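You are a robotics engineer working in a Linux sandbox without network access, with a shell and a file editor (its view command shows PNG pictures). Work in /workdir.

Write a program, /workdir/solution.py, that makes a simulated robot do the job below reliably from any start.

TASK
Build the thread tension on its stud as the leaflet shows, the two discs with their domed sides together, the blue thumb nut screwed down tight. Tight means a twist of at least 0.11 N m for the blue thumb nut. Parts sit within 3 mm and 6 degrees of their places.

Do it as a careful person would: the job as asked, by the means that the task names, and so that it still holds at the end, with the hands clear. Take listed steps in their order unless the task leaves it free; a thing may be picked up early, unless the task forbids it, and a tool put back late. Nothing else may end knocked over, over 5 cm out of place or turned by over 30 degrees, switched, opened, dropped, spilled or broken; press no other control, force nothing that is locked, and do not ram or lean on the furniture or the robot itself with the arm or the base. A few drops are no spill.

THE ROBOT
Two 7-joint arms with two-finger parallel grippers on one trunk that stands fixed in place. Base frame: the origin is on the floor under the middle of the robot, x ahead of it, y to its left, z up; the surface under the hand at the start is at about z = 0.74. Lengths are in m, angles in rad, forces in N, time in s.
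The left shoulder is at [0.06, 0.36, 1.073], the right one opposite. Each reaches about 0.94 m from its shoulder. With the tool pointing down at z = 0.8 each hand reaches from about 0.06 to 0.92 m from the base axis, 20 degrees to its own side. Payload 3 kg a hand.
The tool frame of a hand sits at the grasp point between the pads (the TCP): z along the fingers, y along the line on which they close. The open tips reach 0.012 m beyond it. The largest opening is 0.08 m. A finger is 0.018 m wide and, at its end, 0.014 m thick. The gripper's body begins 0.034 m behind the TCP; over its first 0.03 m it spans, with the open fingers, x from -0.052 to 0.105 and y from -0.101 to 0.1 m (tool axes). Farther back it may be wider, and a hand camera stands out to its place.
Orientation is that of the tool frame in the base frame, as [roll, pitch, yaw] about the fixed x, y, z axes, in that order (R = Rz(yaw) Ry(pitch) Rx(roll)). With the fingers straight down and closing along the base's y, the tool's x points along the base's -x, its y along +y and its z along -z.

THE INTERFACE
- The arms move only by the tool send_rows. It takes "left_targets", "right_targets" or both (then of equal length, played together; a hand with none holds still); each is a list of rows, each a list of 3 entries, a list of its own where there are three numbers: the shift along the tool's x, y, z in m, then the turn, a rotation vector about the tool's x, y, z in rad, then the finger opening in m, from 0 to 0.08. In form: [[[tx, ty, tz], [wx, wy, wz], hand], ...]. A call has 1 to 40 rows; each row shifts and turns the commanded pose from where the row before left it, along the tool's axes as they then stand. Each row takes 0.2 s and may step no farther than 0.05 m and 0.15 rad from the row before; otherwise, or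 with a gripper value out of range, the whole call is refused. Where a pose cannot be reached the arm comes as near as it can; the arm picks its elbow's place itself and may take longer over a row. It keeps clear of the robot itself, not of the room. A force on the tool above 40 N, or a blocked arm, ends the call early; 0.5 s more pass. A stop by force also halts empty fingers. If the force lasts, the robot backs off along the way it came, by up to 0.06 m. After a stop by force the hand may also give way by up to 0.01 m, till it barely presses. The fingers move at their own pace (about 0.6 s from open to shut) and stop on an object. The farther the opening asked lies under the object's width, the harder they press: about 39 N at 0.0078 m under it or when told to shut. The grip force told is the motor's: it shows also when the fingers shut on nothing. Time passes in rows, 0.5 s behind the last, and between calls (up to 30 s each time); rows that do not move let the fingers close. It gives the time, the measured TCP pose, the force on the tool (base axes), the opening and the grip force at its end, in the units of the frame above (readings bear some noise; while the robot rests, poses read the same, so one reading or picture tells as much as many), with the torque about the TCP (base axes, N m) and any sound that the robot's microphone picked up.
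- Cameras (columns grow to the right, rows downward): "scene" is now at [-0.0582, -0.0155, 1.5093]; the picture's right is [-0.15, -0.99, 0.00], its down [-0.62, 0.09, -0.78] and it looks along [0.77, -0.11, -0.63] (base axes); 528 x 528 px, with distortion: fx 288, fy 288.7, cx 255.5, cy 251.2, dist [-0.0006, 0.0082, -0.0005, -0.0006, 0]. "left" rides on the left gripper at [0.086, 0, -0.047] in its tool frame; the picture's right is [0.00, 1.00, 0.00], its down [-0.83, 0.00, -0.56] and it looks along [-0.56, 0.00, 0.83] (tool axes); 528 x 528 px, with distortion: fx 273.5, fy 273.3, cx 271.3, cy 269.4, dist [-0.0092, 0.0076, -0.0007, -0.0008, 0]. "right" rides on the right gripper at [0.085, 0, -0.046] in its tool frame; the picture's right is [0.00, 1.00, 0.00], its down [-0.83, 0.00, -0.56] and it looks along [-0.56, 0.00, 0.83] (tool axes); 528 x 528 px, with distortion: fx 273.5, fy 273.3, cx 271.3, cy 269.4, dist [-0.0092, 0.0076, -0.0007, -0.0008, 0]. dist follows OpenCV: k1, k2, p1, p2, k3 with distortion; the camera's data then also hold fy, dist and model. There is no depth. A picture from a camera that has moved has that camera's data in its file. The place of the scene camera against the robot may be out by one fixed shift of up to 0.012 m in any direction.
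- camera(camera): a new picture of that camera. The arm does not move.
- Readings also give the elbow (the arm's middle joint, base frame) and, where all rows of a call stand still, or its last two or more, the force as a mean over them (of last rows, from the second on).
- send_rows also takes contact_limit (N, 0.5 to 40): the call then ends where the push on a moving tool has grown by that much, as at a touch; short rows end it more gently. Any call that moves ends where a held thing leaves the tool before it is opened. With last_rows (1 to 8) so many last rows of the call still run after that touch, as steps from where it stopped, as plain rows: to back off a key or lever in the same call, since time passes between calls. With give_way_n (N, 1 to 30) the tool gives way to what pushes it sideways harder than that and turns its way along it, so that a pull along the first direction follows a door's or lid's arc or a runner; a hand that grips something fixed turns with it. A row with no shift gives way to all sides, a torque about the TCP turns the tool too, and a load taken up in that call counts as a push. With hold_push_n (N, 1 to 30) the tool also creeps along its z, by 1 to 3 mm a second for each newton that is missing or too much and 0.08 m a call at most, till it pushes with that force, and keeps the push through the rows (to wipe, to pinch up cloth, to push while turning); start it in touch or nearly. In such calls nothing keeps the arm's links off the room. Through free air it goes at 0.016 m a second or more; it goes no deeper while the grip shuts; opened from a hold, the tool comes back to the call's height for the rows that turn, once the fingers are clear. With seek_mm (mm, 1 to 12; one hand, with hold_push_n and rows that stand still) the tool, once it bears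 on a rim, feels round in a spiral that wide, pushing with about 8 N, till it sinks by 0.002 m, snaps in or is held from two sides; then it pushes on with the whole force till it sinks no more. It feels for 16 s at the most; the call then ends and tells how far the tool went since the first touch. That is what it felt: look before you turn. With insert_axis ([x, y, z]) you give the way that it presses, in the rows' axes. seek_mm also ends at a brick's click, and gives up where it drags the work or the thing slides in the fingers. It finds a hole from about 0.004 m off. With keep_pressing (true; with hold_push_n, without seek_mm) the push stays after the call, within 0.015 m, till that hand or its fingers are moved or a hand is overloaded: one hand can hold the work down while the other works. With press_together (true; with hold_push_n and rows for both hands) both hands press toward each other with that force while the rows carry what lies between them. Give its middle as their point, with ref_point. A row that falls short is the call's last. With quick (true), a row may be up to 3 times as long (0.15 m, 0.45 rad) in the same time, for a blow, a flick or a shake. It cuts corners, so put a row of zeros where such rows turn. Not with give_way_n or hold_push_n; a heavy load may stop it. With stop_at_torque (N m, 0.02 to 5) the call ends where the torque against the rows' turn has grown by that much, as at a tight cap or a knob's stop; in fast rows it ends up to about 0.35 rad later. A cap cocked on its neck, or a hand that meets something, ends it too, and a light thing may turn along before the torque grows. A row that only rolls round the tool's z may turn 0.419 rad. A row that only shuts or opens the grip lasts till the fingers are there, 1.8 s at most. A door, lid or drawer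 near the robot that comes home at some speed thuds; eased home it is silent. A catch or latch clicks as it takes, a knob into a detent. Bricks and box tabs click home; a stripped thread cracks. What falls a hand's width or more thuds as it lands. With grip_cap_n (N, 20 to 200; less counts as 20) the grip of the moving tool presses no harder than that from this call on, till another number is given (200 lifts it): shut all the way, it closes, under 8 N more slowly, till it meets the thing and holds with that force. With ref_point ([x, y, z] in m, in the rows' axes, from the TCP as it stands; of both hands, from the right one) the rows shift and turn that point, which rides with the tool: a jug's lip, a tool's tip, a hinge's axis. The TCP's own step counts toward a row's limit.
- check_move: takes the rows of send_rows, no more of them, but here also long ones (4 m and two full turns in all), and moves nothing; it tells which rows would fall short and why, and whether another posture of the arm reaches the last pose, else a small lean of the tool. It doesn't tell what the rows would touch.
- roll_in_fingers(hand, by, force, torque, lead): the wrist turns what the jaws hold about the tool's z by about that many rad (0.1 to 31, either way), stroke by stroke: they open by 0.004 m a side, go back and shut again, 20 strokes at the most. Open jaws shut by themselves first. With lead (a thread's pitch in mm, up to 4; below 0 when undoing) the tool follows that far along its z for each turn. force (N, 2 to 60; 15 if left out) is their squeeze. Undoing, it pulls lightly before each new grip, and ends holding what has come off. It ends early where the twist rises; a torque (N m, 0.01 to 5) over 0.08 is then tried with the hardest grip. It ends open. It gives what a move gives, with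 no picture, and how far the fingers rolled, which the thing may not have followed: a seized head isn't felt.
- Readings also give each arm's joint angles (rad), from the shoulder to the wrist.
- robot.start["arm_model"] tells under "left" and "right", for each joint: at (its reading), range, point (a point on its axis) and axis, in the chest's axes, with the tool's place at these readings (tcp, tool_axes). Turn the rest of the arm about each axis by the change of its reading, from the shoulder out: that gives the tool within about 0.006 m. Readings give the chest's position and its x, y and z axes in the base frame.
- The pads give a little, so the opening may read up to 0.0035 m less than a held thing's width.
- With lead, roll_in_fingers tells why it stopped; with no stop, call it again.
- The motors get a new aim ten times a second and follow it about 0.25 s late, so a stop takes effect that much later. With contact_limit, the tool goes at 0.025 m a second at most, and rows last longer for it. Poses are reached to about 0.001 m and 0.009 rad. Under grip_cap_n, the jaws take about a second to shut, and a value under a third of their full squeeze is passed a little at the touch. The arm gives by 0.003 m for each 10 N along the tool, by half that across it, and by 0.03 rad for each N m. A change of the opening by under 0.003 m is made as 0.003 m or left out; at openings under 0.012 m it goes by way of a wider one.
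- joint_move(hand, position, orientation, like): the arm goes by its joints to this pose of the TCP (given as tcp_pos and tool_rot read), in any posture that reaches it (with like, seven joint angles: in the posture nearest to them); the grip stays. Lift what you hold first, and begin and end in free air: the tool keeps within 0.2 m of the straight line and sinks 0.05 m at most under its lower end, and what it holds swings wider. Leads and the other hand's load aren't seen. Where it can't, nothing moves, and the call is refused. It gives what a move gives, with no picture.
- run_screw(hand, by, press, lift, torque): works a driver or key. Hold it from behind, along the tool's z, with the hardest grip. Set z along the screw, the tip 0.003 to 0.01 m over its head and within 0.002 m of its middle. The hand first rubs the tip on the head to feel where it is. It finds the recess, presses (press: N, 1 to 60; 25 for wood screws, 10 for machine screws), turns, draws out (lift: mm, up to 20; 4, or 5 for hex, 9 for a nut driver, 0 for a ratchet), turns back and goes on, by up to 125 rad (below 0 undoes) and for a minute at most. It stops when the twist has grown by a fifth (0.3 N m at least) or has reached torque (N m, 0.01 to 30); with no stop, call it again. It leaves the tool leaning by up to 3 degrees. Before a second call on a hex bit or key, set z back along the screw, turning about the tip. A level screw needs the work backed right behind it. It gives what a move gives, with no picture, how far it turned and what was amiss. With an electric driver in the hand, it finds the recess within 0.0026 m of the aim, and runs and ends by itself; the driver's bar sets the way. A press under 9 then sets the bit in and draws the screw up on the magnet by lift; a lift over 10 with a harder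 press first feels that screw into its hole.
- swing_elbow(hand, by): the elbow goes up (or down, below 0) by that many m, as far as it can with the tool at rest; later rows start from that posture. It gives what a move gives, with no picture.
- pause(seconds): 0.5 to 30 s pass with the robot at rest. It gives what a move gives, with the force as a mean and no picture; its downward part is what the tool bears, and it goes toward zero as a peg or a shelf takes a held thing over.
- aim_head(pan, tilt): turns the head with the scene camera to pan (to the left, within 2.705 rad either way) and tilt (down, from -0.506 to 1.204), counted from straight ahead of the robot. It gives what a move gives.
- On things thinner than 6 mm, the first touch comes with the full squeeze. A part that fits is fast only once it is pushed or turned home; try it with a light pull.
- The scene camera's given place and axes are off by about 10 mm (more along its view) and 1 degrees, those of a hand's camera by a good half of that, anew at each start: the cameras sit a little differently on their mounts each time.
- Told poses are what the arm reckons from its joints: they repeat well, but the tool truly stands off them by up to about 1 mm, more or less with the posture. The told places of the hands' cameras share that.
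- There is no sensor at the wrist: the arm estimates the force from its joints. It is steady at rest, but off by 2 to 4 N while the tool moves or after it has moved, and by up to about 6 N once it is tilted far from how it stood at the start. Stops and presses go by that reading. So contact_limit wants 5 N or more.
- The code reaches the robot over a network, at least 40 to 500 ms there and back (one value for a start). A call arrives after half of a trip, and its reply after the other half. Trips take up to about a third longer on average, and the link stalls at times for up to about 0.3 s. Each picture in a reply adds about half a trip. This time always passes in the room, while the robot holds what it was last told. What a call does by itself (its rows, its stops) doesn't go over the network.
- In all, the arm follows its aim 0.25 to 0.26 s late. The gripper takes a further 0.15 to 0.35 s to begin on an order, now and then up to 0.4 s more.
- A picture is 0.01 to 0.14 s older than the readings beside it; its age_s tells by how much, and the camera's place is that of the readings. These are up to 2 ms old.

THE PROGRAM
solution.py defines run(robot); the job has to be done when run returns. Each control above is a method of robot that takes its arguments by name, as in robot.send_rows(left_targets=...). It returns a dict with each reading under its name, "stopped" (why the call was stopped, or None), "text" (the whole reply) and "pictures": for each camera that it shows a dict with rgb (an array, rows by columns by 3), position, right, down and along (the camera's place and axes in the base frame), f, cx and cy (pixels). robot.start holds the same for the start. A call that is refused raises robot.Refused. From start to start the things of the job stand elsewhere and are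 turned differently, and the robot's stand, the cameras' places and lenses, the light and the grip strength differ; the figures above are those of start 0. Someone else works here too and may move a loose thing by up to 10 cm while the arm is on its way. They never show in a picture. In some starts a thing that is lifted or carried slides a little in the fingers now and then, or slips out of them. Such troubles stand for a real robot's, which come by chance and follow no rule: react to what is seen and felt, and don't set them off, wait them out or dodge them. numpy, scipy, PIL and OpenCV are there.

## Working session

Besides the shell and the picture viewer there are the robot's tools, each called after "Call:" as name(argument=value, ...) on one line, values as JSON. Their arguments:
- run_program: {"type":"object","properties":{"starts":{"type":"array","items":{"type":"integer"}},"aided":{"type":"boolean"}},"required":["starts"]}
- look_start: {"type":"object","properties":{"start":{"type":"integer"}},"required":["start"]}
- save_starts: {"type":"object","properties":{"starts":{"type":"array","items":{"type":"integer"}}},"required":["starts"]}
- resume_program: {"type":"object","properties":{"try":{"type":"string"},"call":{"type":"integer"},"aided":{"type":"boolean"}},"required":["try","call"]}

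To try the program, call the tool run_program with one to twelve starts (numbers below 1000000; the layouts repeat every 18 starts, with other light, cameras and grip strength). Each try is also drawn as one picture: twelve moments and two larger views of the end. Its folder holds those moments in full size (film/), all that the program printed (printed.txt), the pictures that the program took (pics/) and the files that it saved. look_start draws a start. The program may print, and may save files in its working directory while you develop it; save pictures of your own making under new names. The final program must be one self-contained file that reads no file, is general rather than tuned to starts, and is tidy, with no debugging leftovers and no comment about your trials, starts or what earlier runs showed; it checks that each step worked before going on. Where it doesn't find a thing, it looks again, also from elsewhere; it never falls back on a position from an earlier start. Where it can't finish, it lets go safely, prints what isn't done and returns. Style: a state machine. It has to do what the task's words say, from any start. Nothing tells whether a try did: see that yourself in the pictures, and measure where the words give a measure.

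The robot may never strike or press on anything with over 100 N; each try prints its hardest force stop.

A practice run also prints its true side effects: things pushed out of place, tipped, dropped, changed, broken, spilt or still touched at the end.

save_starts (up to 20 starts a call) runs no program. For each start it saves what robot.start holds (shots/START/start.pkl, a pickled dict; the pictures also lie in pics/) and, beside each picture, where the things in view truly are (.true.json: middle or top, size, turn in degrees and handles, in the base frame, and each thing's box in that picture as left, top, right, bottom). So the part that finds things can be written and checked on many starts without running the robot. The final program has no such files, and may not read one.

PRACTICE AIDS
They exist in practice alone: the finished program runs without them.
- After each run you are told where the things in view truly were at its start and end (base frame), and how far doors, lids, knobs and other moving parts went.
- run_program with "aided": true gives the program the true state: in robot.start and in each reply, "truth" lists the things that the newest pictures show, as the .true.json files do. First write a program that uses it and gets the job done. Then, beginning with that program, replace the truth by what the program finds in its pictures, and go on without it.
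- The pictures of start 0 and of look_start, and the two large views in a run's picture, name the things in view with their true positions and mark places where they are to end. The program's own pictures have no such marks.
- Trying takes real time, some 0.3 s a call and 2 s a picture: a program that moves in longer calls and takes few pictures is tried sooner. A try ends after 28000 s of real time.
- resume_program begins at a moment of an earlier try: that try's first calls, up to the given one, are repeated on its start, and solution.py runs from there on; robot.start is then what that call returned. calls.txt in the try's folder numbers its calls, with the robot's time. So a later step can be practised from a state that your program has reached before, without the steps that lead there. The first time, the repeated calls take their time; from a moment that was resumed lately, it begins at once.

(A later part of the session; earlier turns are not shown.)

```bash
cd /workdir; ls dev; wc -l dev/p*.py; cat dev/p1_geometry.py
```

```text
cal0.py
cal1.py
cal2.py
cam.py
data.py
e1.py
e10.py
e11.py
e2.py
e3.py
e4.py
e5.py
e6.py
e7.py
e8.py
e9.py
fit.py
fix0.npy
lib.py
mk.sh
mont.py
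old015
p1_geometry.py
p2_finding.py
p3_arm.py
p4_room.py
p5_job.py
prog.py
rv.py
st.py
t_base.py
t_cal.py
t_clear.py
t_disc0.py
t_disc1.py
t_disc2.py
t_disc3.py
t_hand.py
t_hand2.py
t_insp.py
t_loc.py
t_meas.py
t_moves.py
t_sight.py
tail_dev.py
try_ortho.py
x0.npy
  375 dev/p1_geometry.py
  208 dev/p2_finding.py
   78 dev/p3_arm.py
   85 dev/p4_room.py
  304 dev/p5_job.py
  583 dev/prog.py
 1633 total
"""Builds the thread tension on its stud: felt, two discs dome to dome, brass washer, spring, stop washer, nut."""
from dataclasses import dataclass
from enum import Enum, auto
from functools import cached_property

import cv2
import numpy as np
from scipy import ndimage
from scipy.spatial.transform import Rotation

UP = np.array([0.0, 0.0, 1.0])
DOWN_TOOL = np.diag([-1.0, 1.0, -1.0])


def unit(vector):
    return vector / np.linalg.norm(vector)


def apart(one, other):
    return np.linalg.norm(one[:2] - other[:2])


def at_height(place, z):
    return np.r_[place[:2], z]


def angle_between(one, other):
    return np.arccos(np.clip(unit(one) @ unit(other), -1, 1))


def turn(axis, angle):
    return Rotation.from_euler(axis, angle).as_matrix()


def rotvec(vector):
    return Rotation.from_rotvec(vector).as_matrix()


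def hand_axes(yaw=0.0, pitch=0.0):
    """Tool axes with the camera looking toward yaw and the fingers down, their tips tilted ahead by pitch."""
    return turn("yz", [-pitch, yaw]) @ DOWN_TOOL


def yaw_of(axes):
    return np.arctan2(-axes[0, 1], axes[1, 1])


def rings(profile, count=40):
    """Points of a body of revolution given as (radius, height) pairs."""
    angle = np.linspace(0, 2 * np.pi, count, endpoint=False)
    return np.vstack([np.c_[r * np.cos(angle), r * np.sin(angle), np.full(count, z)] for r, z in profile])


def rounded_rectangle(half_x, half_y, radius, z):
    arc = np.linspace(0, np.pi / 2, 7)
    return np.vstack([np.c_[sx * (half_x - radius) + radius * np.cos(arc + k * np.pi / 2),
                            sy * (half_y - radius) + radius * np.sin(arc + k * np.pi / 2), np.full(7, z)]
                      for k, (sx, sy) in enumerate([(1, 1), (-1, 1), (-1, -1), (1, -1)])])


def bevelled(radius, low, high, bevel):
    return ((radius - bevel, low), (radius, low + bevel), (radius, high - bevel), (radius - bevel, high))


# ---------------------------------------------------------------- the things of the job

@dataclass(frozen=True)
class Part:
    """A part as it goes on the stud. Its pose is six numbers: its middle and the direction of its axis."""
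    name: str
    colour: str
    profile: tuple          # (radius, height) of its outline, from the underside up
    girth: float            # the height at which it is widest
    upper: tuple = ()       # rings that show on its upper side
    lower: tuple = ()       # and on its underside
    sided: bool = False     # whether it matters which way up it goes

    @property
    def radius(self):
        return max(r for r, _ in self.profile)

    @property
    def height(self):
        return max(z for _, z in self.profile)

    def lying(self, place, z):
        """Its pose when it lies level at this place with its underside at z."""
        return np.r_[place[:2], z + self.height / 2, UP]

    def on_axis(self, pose, height):
        return pose[:3] + unit(pose[3:]) * (height - self.height / 2)

    def placed(self, points, pose):
        axis = unit(pose[3:6])
        across = unit(np.cross(axis, [0.6, 0.3, -0.74]))
        return (points - UP * self.height / 2) @ np.array([across, np.cross(axis, across), axis]) + pose[:3]


FELT = Part("red felt washer", "red", bevelled(0.0149, 0, 0.0042, 0.0006), 0.002, ((0.0036, 0.0041),))
DOME_UP = Part("tension disc, dome up", "steel", ((0.017, 0), (0.017, 0.0022), (0.005, 0.0044)), 0.0011,
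               ((0.017, 0.0022), (0.0038, 0.0043)), ((0.017, 0), (0.0038, 0.0001)), True)
DOME_DOWN = Part("tension disc, dome down", "steel", ((0.005, 0), (0.017, 0.0022), (0.017, 0.0044)), 0.0033,
                 ((0.017, 0.0044), (0.0038, 0.0043)), ((0.017, 0.0022), (0.0038, 0.0001)), True)
BRASS = Part("brass release washer", "brass", bevelled(0.0135, 0, 0.004, 0.0005), 0.002, ((0.0038, 0.004),))
SPRING = Part("cone spring", "wire", ((0.0106, 0), (0.0113, 0.0008), (0.0076, 0.0167), (0.0069, 0.0175)), 0.002,
              sided=True)
STOP = Part("black stop washer", "black", bevelled(0.010, 0, 0.004, 0.0006), 0.002)
NUT = Part("blue thumb nut", "blue", ((0.007, 0),) + bevelled(0.0119, 0.003, 0.012, 0.0006), 0.007,
           ((0.0032, 0.0116),), ((0.0032, 0.0002), (0.007, 0)), True)
LEAFLET_ORDER = (FELT, DOME_UP, DOME_DOWN, BRASS, SPRING, STOP, NUT)

TABLE_Z = 0.74
BOARD_Z, PEG_Z, PLATE_Z = TABLE_Z + 0.012, TABLE_Z + 0.022, TABLE_Z + 0.038
LEVELS = (PEG_Z, BOARD_Z, TABLE_Z, PLATE_Z)     # what a loose part can lie on
STUD_LENGTH, PITCH = 0.048, 0.001
TIP_Z = PLATE_Z + STUD_LENGTH
PLATE = np.vstack([rounded_rectangle(0.0298, 0.0477, 0.012, z) for z in (0, -0.0074)])
BASE = np.vstack([PLATE, rounded_rectangle(0.026, 0.064, 0.004, TABLE_Z - PLATE_Z)])
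STUD = ((0.003, 0), (0.003, STUD_LENGTH - 0.0011), (0.0019, STUD_LENGTH))

# The black pad of one finger in tool axes, y counted from half the opening, and its four sharp edges.
PAD = np.array([[-0.0077, 0.0025, -0.0063], [-0.0077, 0.0079, -0.0063], [0.0088, 0.0081, -0.006],
                [0.0088, 0.0094, -0.006], [0.0088, 0.0094, 0.0095], [0.0088, 0.002, 0.0095]])
PAD_EDGES = np.array([[0, 1], [1, 2], [3, 4], [4, 5], [6, 7], [7, 8], [9, 10], [10, 11]])
FINGER = np.array([[x, y, z] for x in (-0.01, 0.01)
                   for y, z in ((-0.001, 0.012), (0.015, 0.012), (-0.001, -0.007), (0.012, -0.036), (0.036, -0.036))])
MOUNT_SPREAD = np.array([0.008, 0.008, 0.015, 0.01, 0.01, 0.01])    # how far a hand camera may sit off its told place


def both_fingers(points, opening):
    one = points + [0, opening / 2, 0]
    return np.vstack([one, one * [1, -1, 1]])


# ---------------------------------------------------------------- pictures

MAP_CORNER, MAP_CELL, MAP_SHAPE = np.array([1.05, 0.7]), 0.0015, (500, 870)     # the table, seen from above


def map_place(cell):
    return MAP_CORNER - MAP_CELL * np.asarray(cell)


def map_cell(place):
    cell = np.round((MAP_CORNER - np.asarray(place)[..., :2]) / MAP_CELL).astype(int)
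    return tuple(np.moveaxis(cell.clip(0, np.subtract(MAP_SHAPE, 1)), -1, 0))


def map_points(z):
    return np.dstack([map_place(np.moveaxis(np.indices(MAP_SHAPE), 0, -1)), np.full(MAP_SHAPE, z)])


def ramp(value, zero_at, one_at):
    return np.clip((value - zero_at) / (one_at - zero_at), 0, 1)


class View:
    """A picture with its camera. fix = the camera's shift and turn from its told place, in its own axes."""

    def __init__(self, picture, fix=np.zeros(6), mount=None, opening=0.08):
        self.rgb = np.ascontiguousarray(picture["rgb"])
        self.size = self.rgb.shape[0]
        u, _, vt = np.linalg.svd(np.array([picture["right"], picture["down"], picture["along"]], float).T)
        self.told_axes, self.told_place = u @ vt, np.array(picture["position"], float)
        self.focal = np.array([picture["f"], picture.get("fy", picture["f"])])
        self.centre = np.array([picture["cx"], picture["cy"]])
        self.dist = np.array(picture.get("dist", np.zeros(5)), float)
        self.fix, self.opening, self.map_pixels = fix, opening, {}
        if mount is not None:
            self.tool_axes = self.told_axes @ mount[0].T
            self.tcp = self.told_place - self.tool_axes @ mount[1]

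    def camera(self, fix=None):
        fix = self.fix if fix is None else fix
        return self.told_axes @ rotvec(fix[3:]), self.told_place + self.told_axes @ fix[:3]

    def pixels(self, points, fix=None):
        axes, place = self.camera(fix)
        seen = (points - place) @ axes
        depth = np.maximum(seen[..., 2], 0.01)
        x, y = np.clip(seen[..., 0] / depth, -2, 2), np.clip(seen[..., 1] / depth, -2, 2)
        k1, k2, p1, p2, k3 = self.dist
        r2 = x * x + y * y
        gain = 1 + r2 * (k1 + r2 * (k2 + r2 * k3))
        return np.stack([x * gain + 2 * p1 * x * y + p2 * (r2 + 2 * x * x),
                         y * gain + 2 * p2 * x * y + p1 * (r2 + 2 * y * y)], -1) * self.focal + self.centre

    def from_tool(self, points):
        return points @ self.tool_axes.T + self.tcp

    def pose_from_tool(self, pose):
        return np.r_[self.from_tool(pose[:3]), self.tool_axes @ pose[3:]]

    def along_sight(self, point, z):
        """The point at height z that hides, or is hidden by, the given one."""
        place = self.camera()[1]
        return place + (point - place) * (z - place[2]) / (point[2] - place[2])

    def covered_by(self, bodies, margin=2):
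        mask = np.zeros((self.size, self.size), np.uint8)
        for points in bodies:
            cv2.fillConvexPoly(mask, cv2.convexHull(self.pixels(points).round().astype(np.int32)), 1)
        return cv2.dilate(mask, np.ones((2 * margin + 1,) * 2, np.uint8)) > 0

    @cached_property
    def hand_mask(self):
        mask = self.covered_by(np.split(self.from_tool(both_fingers(FINGER, self.opening)), 2))
        mask[int(self.pixels(self.from_tool(np.array([0.012, 0, -0.024])))[1]):] = True
        return mask

    @cached_property
    def soft(self):
        return cv2.GaussianBlur(self.rgb.astype(np.float32), (0, 0), 0.6)

    @cached_property
    def shades(self):
        """Log brightness, redness and yellowness of each pixel, counted from those of the table."""
        red, green, blue = np.log(self.soft + 6).transpose(2, 0, 1)
        shades = np.dstack([green, red - green, green - blue])
        u, v = self.pixels(map_points(TABLE_Z)[130:-30:4, 100:-70:4]).reshape(-1, 2).T.round().astype(int)
        inside = (u >= 0) & (u < self.size) & (v >= 0) & (v < self.size)
        u, v = u[inside], v[inside]
        return shades - np.median(shades[v, u][~self.hand_mask[v, u]], axis=0)

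    @cached_property
    def colours(self):
        """How much each pixel looks like each material, from 0 to 1."""
        light, redness, yellowness = self.shades.transpose(2, 0, 1)
        warmth = redness + yellowness
        grey = ramp(yellowness, -0.35, -0.2) * ramp(redness, -0.2, -0.12)
        colours = {
            "red": ramp(redness - yellowness, 0.2, 0.45) * ramp(redness, 0.25, 0.45),
            "blue": ramp(yellowness, -0.3, -0.55),
            "brass": ramp(yellowness - redness, 0.2, 0.4) * ramp(yellowness, 0.35, 0.5),
            "black": ramp(light, -0.6, -0.9) * ramp(warmth, 0.4, 0.2) * grey,
            "steel": ramp(warmth, -0.04, -0.1) * ramp(light, -0.65, -0.45) * grey,
            "wire": ramp(warmth, 0.35, 0.15) * ramp(light, -0.15, -0.35) * ramp(light, -1.2, -0.9) * grey,
            "table": ramp(warmth, -0.055, -0.03) * ramp(warmth, 0.15, 0.08) * ramp(light, -0.6, -0.4),
            "wood": ramp(warmth, 0.15, 0.3) * ramp(np.abs(yellowness - redness), 0.3, 0.15),
            "seen": np.ones_like(light)}
        return {name: (share * ~self.hand_mask).astype(np.float32) for name, share in colours.items()}

    def from_above(self, colour, z):
        """A material's share, laid out on the map of the table as if everything lay at height z."""
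        if z not in self.map_pixels:
            self.map_pixels[z] = self.pixels(map_points(z)).astype(np.float32)
        return cv2.remap(self.colours[colour], self.map_pixels[z], None, cv2.INTER_LINEAR)

    @cached_property
    def edge_maps(self):
        """How clearly an edge runs through each pixel, for eight directions of its normal."""
        blurred = cv2.GaussianBlur(self.soft, (0, 0), 1.0)
        gx, gy = (cv2.Sobel(blurred, cv2.CV_32F, *order) / 8 for order in ((1, 0), (0, 1)))
        xx, xy, yy = (gx * gx).sum(2), (gx * gy).sum(2), (gy * gy).sum(2)
        slope = [np.sqrt(np.abs(c * c * xx + 2 * c * s * xy + s * s * yy))
                 for c, s in ((float(np.cos(a)), float(np.sin(a))) for a in np.arange(8) * np.pi / 8)]
        return np.stack([np.tanh(np.maximum(slope[k] - slope[k - 4], 0) / 6) for k in range(8)])


# ---------------------------------------------------------------- fitting outlines to edges

def silhouette(pixels):
    corners = cv2.convexHull(pixels.astype(np.float32), returnPoints=False).ravel()
    return np.c_[corners, np.roll(corners, -1)]


def closed_line(pixels):
    return np.c_[np.arange(len(pixels)), np.roll(np.arange(len(pixels)), -1)]


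@dataclass
class Outline:
    """Lines of a model in one picture: corners(parameters) gives pixels, lines(pixels) the pairs that are joined."""
    view: View
    corners: object
    lines: object = silhouette
    hidden: np.ndarray = None

    def trace(self, parameters, gap=1.5):
        """Points along the lines in view: their pixels, their normals, and how they are mixed from the corners."""
        pixels = self.corners(parameters)
        pairs = self.lines(pixels)
        length = np.linalg.norm(pixels[pairs[:, 1]] - pixels[pairs[:, 0]], axis=1) + 1e-9
        ends = np.cumsum(length)
        way = np.arange(gap / 2, ends[-1], gap)
        k = np.searchsorted(ends, way)
        share = 1 - (ends[k] - way) / length[k]
        mix = np.zeros((len(k), len(pixels)))
        mix[np.arange(len(k)), pairs[k, 0]], mix[np.arange(len(k)), pairs[k, 1]] = 1 - share, share
        at = mix @ pixels
        normal = (pixels[pairs[k, 1]] - pixels[pairs[k, 0]])[:, ::-1] * [1, -1] / length[k, None]
        shown = ((at > 4) & (at < self.view.size - 5)).all(1)
        if self.hidden is not None:
            shown[shown] = ~self.hidden[at[shown, 1].round().astype(int), at[shown, 0].round().astype(int)]
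        return at[shown], normal[shown], mix[shown]


def nearest_edges(image, at, normal, reach):
    """Offset along each normal to the likeliest edge, and that edge's contrast."""
    steps = np.arange(-reach - 1, reach + 1.01, 0.5)
    profile = 0
    for side in (-1, 0, 1):
        where = (at + side * normal[:, ::-1] * [1, -1])[:, None] + steps[:, None] * normal[:, None]
        profile = profile + cv2.remap(image, where.astype(np.float32), None, cv2.INTER_CUBIC,
                                      borderMode=cv2.BORDER_REPLICATE) / 3
    slope, steps = np.linalg.norm(profile[:, 2:] - profile[:, :-2], axis=2), steps[1:-1]
    peaks = (slope[:, 1:-1] >= slope[:, :-2]) & (slope[:, 1:-1] > slope[:, 2:])
    merit = peaks * np.sqrt(slope[:, 1:-1]) * np.exp(-0.5 * (steps[1:-1] / reach) ** 2)
    k, row = merit.argmax(1) + 1, np.arange(len(at))
    before, top, after = slope[row, k - 1], slope[row, k], slope[row, k + 1]
    fraction = np.clip((before - after) / np.minimum(before - 2 * top + after, -1e-6), -1, 1)
    return steps[k] + 0.25 * fraction, top * peaks.any(1)


def fit(outlines, expected, spread, start=None, reaches=(4, 3, 2, 1.5, 1.5)):
    """Parameters that lay the outlines on edges, and for each outline the share of it that lies on one."""
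    expected, firmness = np.array(expected, float), np.array(spread, float) ** -2
    x = expected.copy() if start is None else np.array(start, float)
    for reach in reaches:
        rows, offsets, contrasts = [], [], []
        for outline in outlines:
            at, normal, mix = outline.trace(x)
            offset, contrast = nearest_edges(outline.view.soft, at, normal, reach) if len(at) else (np.zeros(0),) * 2
            moved = [mix @ outline.corners(x + step) - at for step in np.eye(len(x)) * 1e-6]
            rows.append(np.stack([(m * normal).sum(1) / 1e-6 for m in moved], 1))
            offsets.append(offset)
            contrasts.append(contrast)
        jacobian, offset = np.vstack(rows), np.concatenate(offsets)
        trust, step = np.clip((np.concatenate(contrasts) - 2) / 8, 0, 1), np.zeros(len(x))
        for power in (1, 1, 1, 2, 2, 2):
            weight = 2 * trust / (1 + ((offset - jacobian @ step) / (reach / 4)) ** 2) ** power
            step = np.linalg.solve(jacobian.T @ (jacobian * weight[:, None]) + np.diag(firmness),
                                   jacobian.T @ (weight * offset) + firmness * (expected - x))
        x = x + step
    support = [np.mean((np.abs(o - r @ step) < 0.8) & (c > 3.5)) if len(o) else 0.0
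               for r, o, c in zip(rows, offsets, contrasts)]
    return x, np.array(support)


def slide(outlines, x, directions, span):
    """Coarse search within span pixels: the parameters, changed along two directions, and how well they suit."""
    total, count = np.zeros((2 * span + 1,) * 2, np.float32), 0
    maps = outlines[0].view.edge_maps
    size = maps.shape[1]
    for outline in outlines:
        at, normal, _ = outline.trace(x, gap=2.5)
        bins = np.round(np.arctan2(normal[:, 1], normal[:, 0]) / (np.pi / 8)).astype(int) % 8
        for (u, v), k in zip(at.round().astype(int), bins):
            top, left = max(v - span, 0), max(u - span, 0)
            patch = maps[k, top:min(v + span + 1, size), left:min(u + span + 1, size)]
            total[top - v + span:, left - u + span:][:patch.shape[0], :patch.shape[1]] += patch
        count += len(at)
    v, u = np.unravel_index(total.argmax(), total.shape)
    middle = lambda values: outlines[0].corners(values).mean(0)
    target = middle(x) + [u - span, v - span]
    for _ in range(2):
        response = np.stack([middle(x + 1e-4 * d) - middle(x) for d in directions], 1) / 1e-4
        x = x + np.linalg.lstsq(response, target - middle(x), rcond=None)[0] @ directions
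    return x, total.max() / max(count, 1)


def pad_outline(view):
    """The finger pads, as a function of the camera's fix (the first six parameters)."""
    points = view.from_tool(both_fingers(PAD, view.opening))
    return Outline(view, lambda x: view.pixels(points, x[:6]), lambda pixels: PAD_EDGES)


def calibrate_on_pads(view):
    """The camera's fix from where the finger pads show, and how well they were seen."""
    outlines = [pad_outline(view)]
    guesses = [slide(outlines, np.array([0, 0, depth, 0, 0, 0]), np.eye(6)[:2], 60)
               for depth in np.arange(-0.036, 0.03, 0.002)]
    start = max(guesses, key=lambda guess: guess[1])[0]
    fix, support = fit(outlines, np.zeros(6), MOUNT_SPREAD * [2, 2, 2, 0.2, 0.2, 1], start)
    return fix, support[0]
```

```bash
cd /workdir; cat dev/p2_finding.py
```

```text
# ---------------------------------------------------------------- finding things

def annulus(inner, outer):
    reach = int(outer / MAP_CELL) + 1
    radius = MAP_CELL * np.hypot(*np.mgrid[-reach:reach + 1, -reach:reach + 1])
    return ((radius >= inner) & (radius <= outer)).astype(np.float32)


def mean_over(image, kernel):
    return cv2.filter2D(image, -1, kernel / kernel.sum(), borderType=cv2.BORDER_CONSTANT)


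def widened(mask, distance):
    return cv2.distanceTransform((~mask).astype(np.uint8), cv2.DIST_L2, 5) * MAP_CELL <= distance


def narrowed(mask, distance):
    return ~widened(~mask, distance)


def peaks(score, least, most=4):
    """The cells of the best separate peaks of a map."""
    cells = np.argwhere((score >= least) & (score == ndimage.maximum_filter(score, 21)))
    return sorted(map(tuple, cells), key=lambda cell: -score[cell])[:most]


def posed(points, pose):
    """Points of the base, counted from the foot of its stud, at pose = (place, yaw)."""
    return points @ turn("z", pose[3]).T + pose[:3]


def find_base(view):
    """Pose of the base in one picture and how sure that is."""
    steel, seen = view.from_above("steel", PLATE_Z), view.from_above("seen", PLATE_Z)
    along, across = MAP_CELL * np.mgrid[-48:49, -48:49]
    yaws, scores = np.arange(-np.pi / 2, np.pi / 2, np.pi / 12), []
    for yaw in yaws:
        beyond = np.maximum(np.abs(along * np.cos(yaw) + across * np.sin(yaw)) - 0.03,
                            np.abs(across * np.cos(yaw) - along * np.sin(yaw)) - 0.048)
        inside, around = (beyond < -0.002).astype(np.float32), (np.abs(beyond - 0.01) < 0.004).astype(np.float32)
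        scores.append(mean_over(steel, inside) - mean_over(steel + 1 - seen, around))
    best, found = np.max(scores, 0), [(None, 0.0)]
    for cell in peaks(best, 0.3):
        guess = np.r_[map_place(cell), PLATE_Z, yaws[np.argmax([score[cell] for score in scores])]]
        plate = Outline(view, lambda x: view.pixels(posed(PLATE, x)), hidden=view.hand_mask)
        pose, support = fit([plate], guess, [0.01, 0.01, 1e-4, 0.3])
        found.append((pose, support[0] * best[cell]))
    return max(found, key=lambda entry: entry[1])


def hull_of(cells):
    mask = np.zeros(MAP_SHAPE, np.uint8)
    if len(cells[0]):
        cv2.fillConvexPoly(mask, cv2.convexHull(np.stack(cells[::-1], 1).astype(np.int32)), 1)
    return mask > 0


def find_stud(view, base, bare_from, hidden):
    """The stud's tip as this close picture shows it, and how sure that is. The stud is bare above bare_from."""
    def outline(points):
        return Outline(view, lambda x: view.pixels(posed(points @ rotvec([x[4], x[5], 0]).T, x)), hidden=hidden)
    outlines = [outline(PLATE), outline(rings(((STUD[0][0], bare_from - PLATE_Z),) + STUD[1:], 20))]
    start, _ = slide(outlines, np.r_[base, 0, 0], np.eye(6)[:2], 25)
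    x, support = fit(outlines, np.r_[base, 0, 0], [0.01, 0.01, 0.002, 0.1, 0.008, 0.008], start)
    return posed(rotvec([x[4], x[5], 0]) @ UP * STUD_LENGTH, x), support[0]


def base_on_map(view, base, z):
    """The cells at height z that the base fills or hides."""
    return hull_of(map_cell([view.along_sight(point, z) for point in posed(np.vstack([BASE, rings(STUD, 8)]), base)]))


def table_top(view, z):
    """The cells at height z that lie over the table, as far as the picture shows it."""
    return widened(hull_of(np.nonzero(narrowed(view.from_above("table", z) > 0.5, 0.012))), 0.002)


def large_things(view, base, z):
    """Cells taken by something large that is neither table, board nor base: the leaflet above all."""
    other = view.from_above("seen", z) - view.from_above("table", z) - view.from_above("wood", z)
    other = (mean_over(other, annulus(0, 0.004)) > 0.5) & ~widened(base_on_map(view, base, z), 0.004)
    other = narrowed(widened(ndimage.binary_fill_holes(other), 0.006), 0.006)
    return widened(narrowed(other, 0.03), 0.03)


def sightings(view, part, base):
    """Places (of its underside, if it is on a peg) where something of the part's colour and size lies, best first."""
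    z = PEG_Z + 0.005
    colour, taken = view.from_above(part.colour, z), base_on_map(view, base, z)
    ground = np.minimum(view.from_above("table", z) + view.from_above("wood", z), 1 - colour)
    ground = np.where(taken | (view.from_above("seen", z) < 1), np.float32(0.5), ground)
    clear = part.radius + part.height / 2 + 0.002
    ring = annulus(clear, clear + 0.006)
    bearing = np.arctan2(*(np.indices(ring.shape) - len(ring) // 2)) // (np.pi / 4) % 8
    around = np.sort([mean_over(ground, ring * (bearing == k)) for k in range(8)], axis=0)
    score = mean_over(colour, annulus(0.25 * part.radius, 0.8 * part.radius)) * around[:4].mean(0)
    score -= 0.2 * (1 - mean_over(colour, annulus(0, part.radius)))
    if part is SPRING:      # grey wire has no colour of its own: the rims of other parts look like it
        for other in (FELT, DOME_UP, BRASS, STOP, NUT):
            score[widened(mean_over(view.from_above(other.colour, z), annulus(0, 0.75 * other.radius)) > 0.7, 0.02)] = 0
    score[taken | large_things(view, base, z) | ~table_top(view, z)] = 0
    drop = [0, 0, part.height / 2]
    return [(view.along_sight(np.r_[map_place(cell), z], PEG_Z + drop[2]) - drop, score[cell])
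            for cell in peaks(score, 0.2)]


def part_outlines(view, part, guess, pose_of=lambda x: x):
    """A part's silhouette and the rings on the side that shows. pose_of gives its pose from the parameters."""
    def outline(profile, lines):
        points = rings(profile)
        return Outline(view, lambda x: view.pixels(part.placed(points, pose_of(x))), lines, view.hand_mask)
    facing = facing_of(view, pose_of(guess))
    creases = part.upper if facing > 0.25 else part.lower if facing < -0.25 else ()
    return [outline(part.profile, silhouette)] + [outline([crease], closed_line) for crease in creases]


def facing_of(view, pose):
    """From 1 where the camera sees a part from straight above it to -1 from straight below."""
    return unit(pose[3:6]) @ unit(view.camera()[1] - pose[:3])


def sample(view, image, pixels):
    """The values of an image at those of the pixels that are in view."""
    u, v = pixels.round().astype(int).T
    inside = (u >= 0) & (u < view.size) & (v >= 0) & (v < view.size)
    u, v = u[inside], v[inside]
    return image[v, u][~view.hand_mask[v, u]]


def face_pixels(view, part, pose):
    """Pixels well inside a part's silhouette, clear of its hole."""
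    pixels = view.pixels(part.placed(rings(part.profile), pose))
    rim = pixels[silhouette(pixels)[:, 0]]
    middle = rim.mean(0)
    return np.vstack([middle + (rim - middle) * share for share in (0.5, 0.6, 0.7, 0.8)])


def colour_match(view, part, pose):
    shares = sample(view, view.colours[part.colour], face_pixels(view, part, pose))
    return min(1, 1.5 * shares.mean()) if len(shares) > 20 else 0.0


def unevenness(view, part, pose):
    """How much the brightness varies over a part: little on a flat face, much on a dome or on coils."""
    light = sample(view, view.shades[..., 0], face_pixels(view, part, pose))
    return light.std() if len(light) else 0.0


def search(view, part, guess, span):
    """The guess, shifted sideways by up to span to where it suits the edges best, and how well it does."""
    reach = span * view.focal[0] / np.linalg.norm(guess[:3] - view.camera()[1])
    across = np.c_[view.camera()[0].T[:2], np.zeros((2, 3))]
    pose, score = slide(part_outlines(view, part, guess), guess, across, int(reach) + 1)
    return pose, score * colour_match(view, part, pose)


def crossing(views, points):
    """Where the sight lines to these points, one from each view, come nearest to each other."""
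    places = [view.camera()[1] for view in views]
    squares = [np.eye(3) - np.outer(*[unit(point[:3] - place)] * 2) for point, place in zip(points, places)]
    return np.linalg.solve(sum(squares), sum(square @ place for square, place in zip(squares, places)))


def likely_poses(view, part, place, leans, heights):
    """Poses near the sight line to a place, the likeliest first, each with its score."""
    axes = [turn("yz", [lean, bearing]) @ UP for lean in leans
            for bearing in np.linspace(0, 2 * np.pi, max(1, int(14 * np.sin(lean) ** 0.5)), endpoint=False)]
    found = [search(view, part, np.r_[view.along_sight(place[:3], z), axis], 0.012) for z in heights for axis in axes]
    return sorted(found, key=lambda entry: -entry[1])


def refine(views, part, guess):
    """A pose that suits the first view, fitted to both, and how sure that is. The first may be a little off."""
    start = np.r_[crossing(views, [guess, search(views[1], part, guess, 0.008)[0]]), guess[3:], 0, 0]
    if not TABLE_Z - 0.003 < start[2] < TIP_Z + 0.015:
        return guess, 0.0
    first = part_outlines(views[0], part, start, lambda x: x[:6] + np.r_[x[6:], 0, 0, 0, 0])
    second = part_outlines(views[1], part, start)
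    x, support = fit(first + second, start, [0.004] * 3 + [0.2] * 3 + [0.0007] * 2)
    pose, colour = np.r_[x[:3], unit(x[3:6])], np.mean([colour_match(view, part, x[:6]) for view in views])
    return pose, colour * np.mean([0.8 * shares[0] + 0.2 * shares.mean() for shares in np.split(support, [len(first)])])


def hole_rise(view, part, pose):
    """How far the hole of a tension disc stands above its rim: 2 mm on the domed side, nothing on the other."""
    def light(radius, z):
        where = view.pixels(part.placed(rings([(radius, z)]), pose)).astype(np.float32)
        return cv2.remap(view.shades[..., 0], where[None], None, cv2.INTER_LINEAR)
    rim, rises = part.upper[0][1], np.arange(-0.002, 0.0046, 0.0001)
    return max(rises, key=lambda rise: np.sqrt(abs(light(0.0048, rim + rise) - light(0.0032, rim + rise))).mean())


def domedness(view, part, pose):
    """Above 0 where a disc shows its dome, which carries the hole higher and is lit less evenly than the back."""
    return (unevenness(view, part, pose) - 0.13) / 0.05 + (hole_rise(view, part, pose) - 0.0005) / 0.001


def measure(views, part, place):
    """The pose of a loose part near a place, from two close views, and how sure that is."""
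    most = np.pi if part in (SPRING, NUT) else 1.3
    level = likely_poses(views[0], part, place, [0, np.pi][:1 + (most > 2)], np.add(LEVELS, part.height / 2))
    found = [refine(views, part, pose) for pose, _ in level[:4]]
    if max(sureness for _, sureness in found) < 0.85:
        askew = likely_poses(views[0], part, place, np.arange(0.3, most, 0.3), (0.75, 0.765, 0.785))
        found += [refine(views, part, pose) for pose, _ in askew[:12]]
    return max(found, key=lambda entry: entry[1])
```

```bash
cd /workdir; cat dev/p3_arm.py dev/p4_room.py; cat dev/tail_dev.py; cat dev/rv.py; cat dev/mk.sh
```

```text
# ---------------------------------------------------------------- the arms

class Arm:
    """One arm with its hand camera. place and axes follow the commanded pose of the tool."""

    def __init__(self, robot, side):
        self.robot, self.side, self.reply = robot, side, robot.start
        self.outward = 1 if side == "left" else -1
        self.shoulder = np.array([0.06, 0.36 * self.outward])
        self.place, self.axes = self.told_pose()
        self.opening = 0.08
        picture = robot.start["pictures"][side]
        told = View(picture)
        self.mount = self.axes.T @ told.told_axes, self.axes.T @ (told.told_place - self.place)
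        self.fix, self.fix_support = calibrate_on_pads(View(picture, mount=self.mount, opening=self.width))

    def read(self, name):
        return np.array(self.reply[f"{self.side}_{name}"], float)

    def told_pose(self):
        return self.read("tcp_pos"), turn("xyz", self.read("tool_rot"))

    @property
    def width(self):
        return float(self.read("width"))

    def distance(self, place):
        return np.linalg.norm(place[:2] - self.shoulder)

    def look(self):
        """A new picture. Its camera data give the tool's pose more steadily than the readings do."""
        view = View(self.robot.camera(camera=self.side)["pictures"][self.side], self.fix, self.mount, self.width)
        self.place, self.axes = view.tcp, view.tool_axes
        return view

    def send(self, rows, **limits):
        """Plays the rows; true if they ran to their end and the tool is where it was sent."""
        for first in range(0, len(rows), 40):
            self.reply = self.robot.send_rows(**{f"{self.side}_targets": rows[first:first + 40]}, **limits)
            if self.reply["stopped"]:
                break
        if self.reply["stopped"] or np.linalg.norm(self.read("tcp_pos") - self.place) > 0.005:
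            self.place, self.axes = self.told_pose()
            return False
        return True

    def rows_to(self, place, axes=None, stride=0.035, swing=0.13):
        """Rows along a straight line to a pose; place and axes then stand at its end."""
        twist = np.zeros(3) if axes is None else Rotation.from_matrix(self.axes.T @ axes).as_rotvec()
        count = int(max(np.linalg.norm(place - self.place) / stride, np.linalg.norm(twist) / swing)) + 1
        start, rows = self.place, []
        for k in range(1, count + 1):
            shift = np.round(self.axes.T @ (start + (place - start) * k / count - self.place), 4)
            rows.append([shift.tolist(), (twist / count).tolist(), self.opening])
            self.place, self.axes = self.place + self.axes @ shift, self.axes @ rotvec(twist / count)
        return rows

    def still_rows(self, count=1, opening=None):
        self.opening = self.opening if opening is None else float(opening)
        return [[[0, 0, 0], [0, 0, 0], self.opening]] * count

    def move(self, place, axes=None, stride=0.035, swing=0.13, **limits):
        return self.send(self.rows_to(place, axes, stride, swing), **limits)

    def lower(self, z, touch=8):
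        """Goes straight down to z; false if the hand touches something on the way."""
        return self.move(np.r_[self.place[:2], z], stride=0.004, contact_limit=touch)

    def grip(self, opening, **limits):
        return self.send(self.still_rows(1, opening), **limits)

    def roll(self, by, torque):
        """Screws what is between the fingers down by one stroke; true if the twist rose to the torque."""
        self.reply = self.robot.roll_in_fingers(hand=self.side, by=by, force=15, torque=torque, lead=1000 * PITCH)
        self.place, self.axes = self.told_pose()
        return "torque asked for" in (self.reply["stopped"] or "")


# ---------------------------------------------------------------- room for the hands

TRAVEL_Z = TIP_Z + 0.032        # a held part clears the stud at this height of the TCP
REACH = 0.79                    # from the shoulder, with the tool upright
YAWS = np.radians(np.arange(-75, 76, 5))
BODY_RISE = 0.034               # the gripper's body begins this far above the TCP
BODY = np.stack(np.meshgrid(np.linspace(-0.105, 0.052, 27), np.linspace(-0.101, 0.101, 35)), -1).reshape(-1, 2)


def signed_distance(mask):
    if not mask.any():
        return np.ones(MAP_SHAPE)
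    return MAP_CELL * (ndimage.distance_transform_edt(~mask) - ndimage.distance_transform_edt(mask))


class Room:
    """What stands on the table: the base, tall things (the leaflet), and where the top is bare."""

    def __init__(self, base):
        self.base = base
        self.to_base = signed_distance(hull_of(map_cell(posed(BASE, base))))
        self.tall, self.bare = np.zeros(MAP_SHAPE, bool), np.zeros(MAP_SHAPE, bool)
        self.to_tall = self.to_clutter = None

    def learn(self, views):
        """Replaces what these pictures show."""
        seen, bare, tall = (np.zeros(MAP_SHAPE, bool) for _ in range(3))
        for view in views:
            seen |= view.from_above("seen", TABLE_Z) == 1
            bare |= mean_over(view.from_above("table", TABLE_Z), annulus(0, 0.003)) > 0.5
            patches, count = ndimage.label(large_things(view, self.base, TABLE_Z))
            for cells in (np.nonzero(patches == k + 1) for k in range(count)):
                if len(cells[0]) * MAP_CELL ** 2 > 0.01:
                    tall |= hull_of(cells)
        self.bare, self.tall = bare | self.bare & ~seen, tall | self.tall & ~bare
        self.to_tall, self.to_clutter = signed_distance(self.tall), signed_distance(~self.bare)

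    def clearance(self, place, yaw, opening=0.0):
        """The least gap between an upright hand at this pose and what stands around it."""
        def spread(points):
            return points @ turn("z", yaw)[:2, :2].T + place[:2]
        body = spread(BODY)
        gaps = [self.to_tall[map_cell(body)].min()]
        if place[2] + BODY_RISE < TIP_Z + 0.01:
            gaps.append(np.linalg.norm(body - self.base[:2], axis=1).min() - 0.005)
        tips = spread(np.array([[x, side * (opening / 2 + y)] for x in (-0.009, 0.009) for y in (0, 0.014)
                                for side in (-1, 1)]))
        if place[2] < PLATE_Z:
            gaps.append(self.to_base[map_cell(tips)].min())
        if place[2] < BOARD_Z + 0.008:
            gaps.append(self.to_clutter[map_cell(tips)].min() + 0.01)
        return min(gaps)

    def best_yaw(self, place, opening=0.0, shunned=()):
        def merit(yaw):
            near_shunned = any(abs(yaw - other) < 0.4 for other in shunned)
            return min(self.clearance(place, yaw, opening), 0.02) - 0.002 * abs(yaw) - 0.05 * near_shunned
        return max(YAWS, key=merit)

    def stroke(self, place):
        """The yaws between which a hand can turn to and fro at this place."""
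        first = last = best = self.best_yaw(place)
        least = min(self.clearance(place, best) - 0.012, 0.005)
        while first < best + 1 and self.clearance(place, first + 0.05) > least:
            first += 0.05
        while last > best - 1 and self.clearance(place, last - 0.05) > least:
            last -= 0.05
        return max(first, best + 0.25), min(last, best - 0.25)

    def way_is_clear(self, start, start_yaw, end, end_yaw):
        gaps = [self.clearance(start + (end - start) * share, start_yaw + (end_yaw - start_yaw) * share)
                for share in np.linspace(0, 1, 21)]
        return min(gaps) >= min(gaps[0], gaps[-1], 0.015) - 0.002

    def free_spot(self, arms):
        """A bare place on the table that these arms reach, near the base."""
        places = map_points(TABLE_Z)[::5, ::5].reshape(-1, 3)
        from_base = np.linalg.norm(places[:, :2] - self.base[:2], axis=1)
        merit = np.minimum(self.to_clutter[map_cell(places)], 0.07) - 0.02 * from_base
        merit += np.minimum(self.to_tall[map_cell(places)] - 0.14, 0) + np.minimum(from_base - 0.14, 0)
        for arm in arms:
            merit += 2 * np.minimum(REACH - 0.04 - np.linalg.norm(places[:, :2] - arm.shoulder, axis=1), 0)
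        return places[merit.argmax()]


# ================= development tail
import pickle as _pk, time as _tm
np.set_printoptions(precision=4, suppress=True, linewidth=200)
_L = {'views': [], 'truth': {}, 't': 0}
def _mm(v): return '[' + ' '.join(f'{x*1e3:.1f}' for x in v) + ']'
class _Robot:
    def __init__(s, r): s._r = r; s.start = r.start; s.Refused = r.Refused; s.n = 0
    def __getattr__(s, k):
        f = getattr(s._r, k)
        def g(**kw):
            r = f(**kw); s.n += 1; _L['n'] = s.n; _L['t'] = r.get('time', _L['t'])
            if r.get('stopped') or r.get('sound'):
                h = 'left' if 'left_targets' in kw or kw.get('hand') == 'left' else 'right'
                print(f"    #{s.n} t{_L['t']} STOP {(r['stopped'] or '').split(';')[0][:150]} | {r.get('sound','')} z={r.get(h+'_tcp_pos')} w={r.get(h+'_width')}")
            for t in r.get('truth', []) or []:
                if k == 'camera': _L.setdefault('now', []).append(t)
            return r
        return g
_look = Arm.look
def look(s):
    _L['now'] = []; v = _look(s); j = _L['job']
    _L['views'].append(dict(state=_L['state'], built=j.built, h=s.side, n=_L['n'], fix=s.fix, mount=s.mount, w=v.opening, truth=_L['now'], held=j.held, base=j.room and j.room.base, target=j.target,
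        pic=dict(rgb=v.rgb, position=v.told_place, right=v.told_axes[:, 0], down=v.told_axes[:, 1], along=v.told_axes[:, 2], f=v.focal[0], fy=v.focal[1], cx=v.centre[0], cy=v.centre[1], dist=v.dist)))
    tr = [(t['centre'], t['tilt']) for t in _L['now'] if j.built < 7 and t['name'][:4] == j.part.name[:4]]
    print(f"  view{len(_L['views'])-1} #{_L['n']} {s.side} tcp{_mm(v.tcp)} yaw{yaw_of(v.tool_axes):.2f} w{v.opening} truth{tr}")
    return v
Arm.look = look
_lower = Arm.lower
def lower(s, z, touch=8):
    p0 = s.place.copy(); ok = _lower(s, z, touch)
    if _L['state'] == 'THREAD':
        keep = s.place, s.axes; v = s.look(); s.place, s.axes = keep
        j = _L['job']; off = (in_hand(v)(j.held[:3]) - _L['tip'])
        print('   LOWERED', j.built, s.side, 'blocked' if off[2] > -0.0025 else 'on', 'before', _mm((off + p0 - v.tcp)[:2]), 'after', _mm(off))
    return ok
Arm.lower = lower
_fs = find_stud
def find_stud(*a):
    r = _fs(*a); _L['tip'] = r[0]; return r
def _wrap(name, fmt):
    f = globals()[name]
    def g(*a, **k):
        r = f(*a, **k); print('     ', name, fmt(r)); return r
    globals()[name] = g
_wrap('locate', lambda r: ' '.join(f'{_mm(p[:3])}{s:.2f}' for p, s in r))
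_wrap('find_stud', lambda r: f'{_mm(r[0])} {r[1]:.2f}')
_wrap('find_in_hand', lambda r: f'{_mm(r[0])} {r[1]:.2f}')
_wrap('hole_rise', lambda r: f'{r*1e3:.1f}')
_wrap('unevenness', lambda r: f'{r:.3f}')
for _s in State:
    if _s is not State.DONE:
        def _mk(_s, f):
            def g(s):
                _L['job'] = s; _L['state'] = _s.name
                print(f"{_s.name} t{_L['t']} #{_L.get('n')} built{s.built}", '' if s.target is None else _mm(s.target), '' if s.held is None else _mm(s.held)); return f(s)
            return g
        setattr(Job, _s.name.lower(), _mk(_s, getattr(Job, _s.name.lower())))
_run = run
def run(robot):
    import io, contextlib, traceback
    buf = io.StringIO()
    try:
        with contextlib.redirect_stdout(buf): _run(_Robot(robot))
    finally:
        open('log.txt', 'w').write(buf.getvalue()); _pk.dump(_L['views'], open('views.pkl', 'wb'))
        print('\n'.join(l for l in buf.getvalue().splitlines() if l[:3] in ('The', 'Not', 'Can') and 'is in place' not in l), 'built', _L['job'].built)
from prog import *
import pickle,glob,os
from mont import mont
np.set_printoptions(precision=3,suppress=True,linewidth=170)
def rload(run): return pickle.load(open(f'/workdir/runs/{run}/views.pkl','rb'))
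def V(e): return View(e['pic'],e['fix'],e['mount'],e['w'])
def runs(pat): return sorted(os.path.basename(os.path.dirname(f)) for f in glob.glob(f'/workdir/runs/{pat}/views.pkl'))
def crop(v,p,half=0.03,size=160):
    c=v.pixels(np.array(p,float)); r=half*v.focal[0]/((np.array(p)-v.camera()[1])@v.camera()[0][:,2])
    M=np.array([[-r*2/size,0,c[0]+r],[0,-r*2/size,c[1]+r]])
    return cv2.warpAffine(v.rgb,M,(size,size),flags=cv2.INTER_CUBIC|cv2.WARP_INVERSE_MAP)
#!/bin/bash
# concatenates the parts
cd /workdir/dev; cat p[0-9]_*.py > prog.py
```

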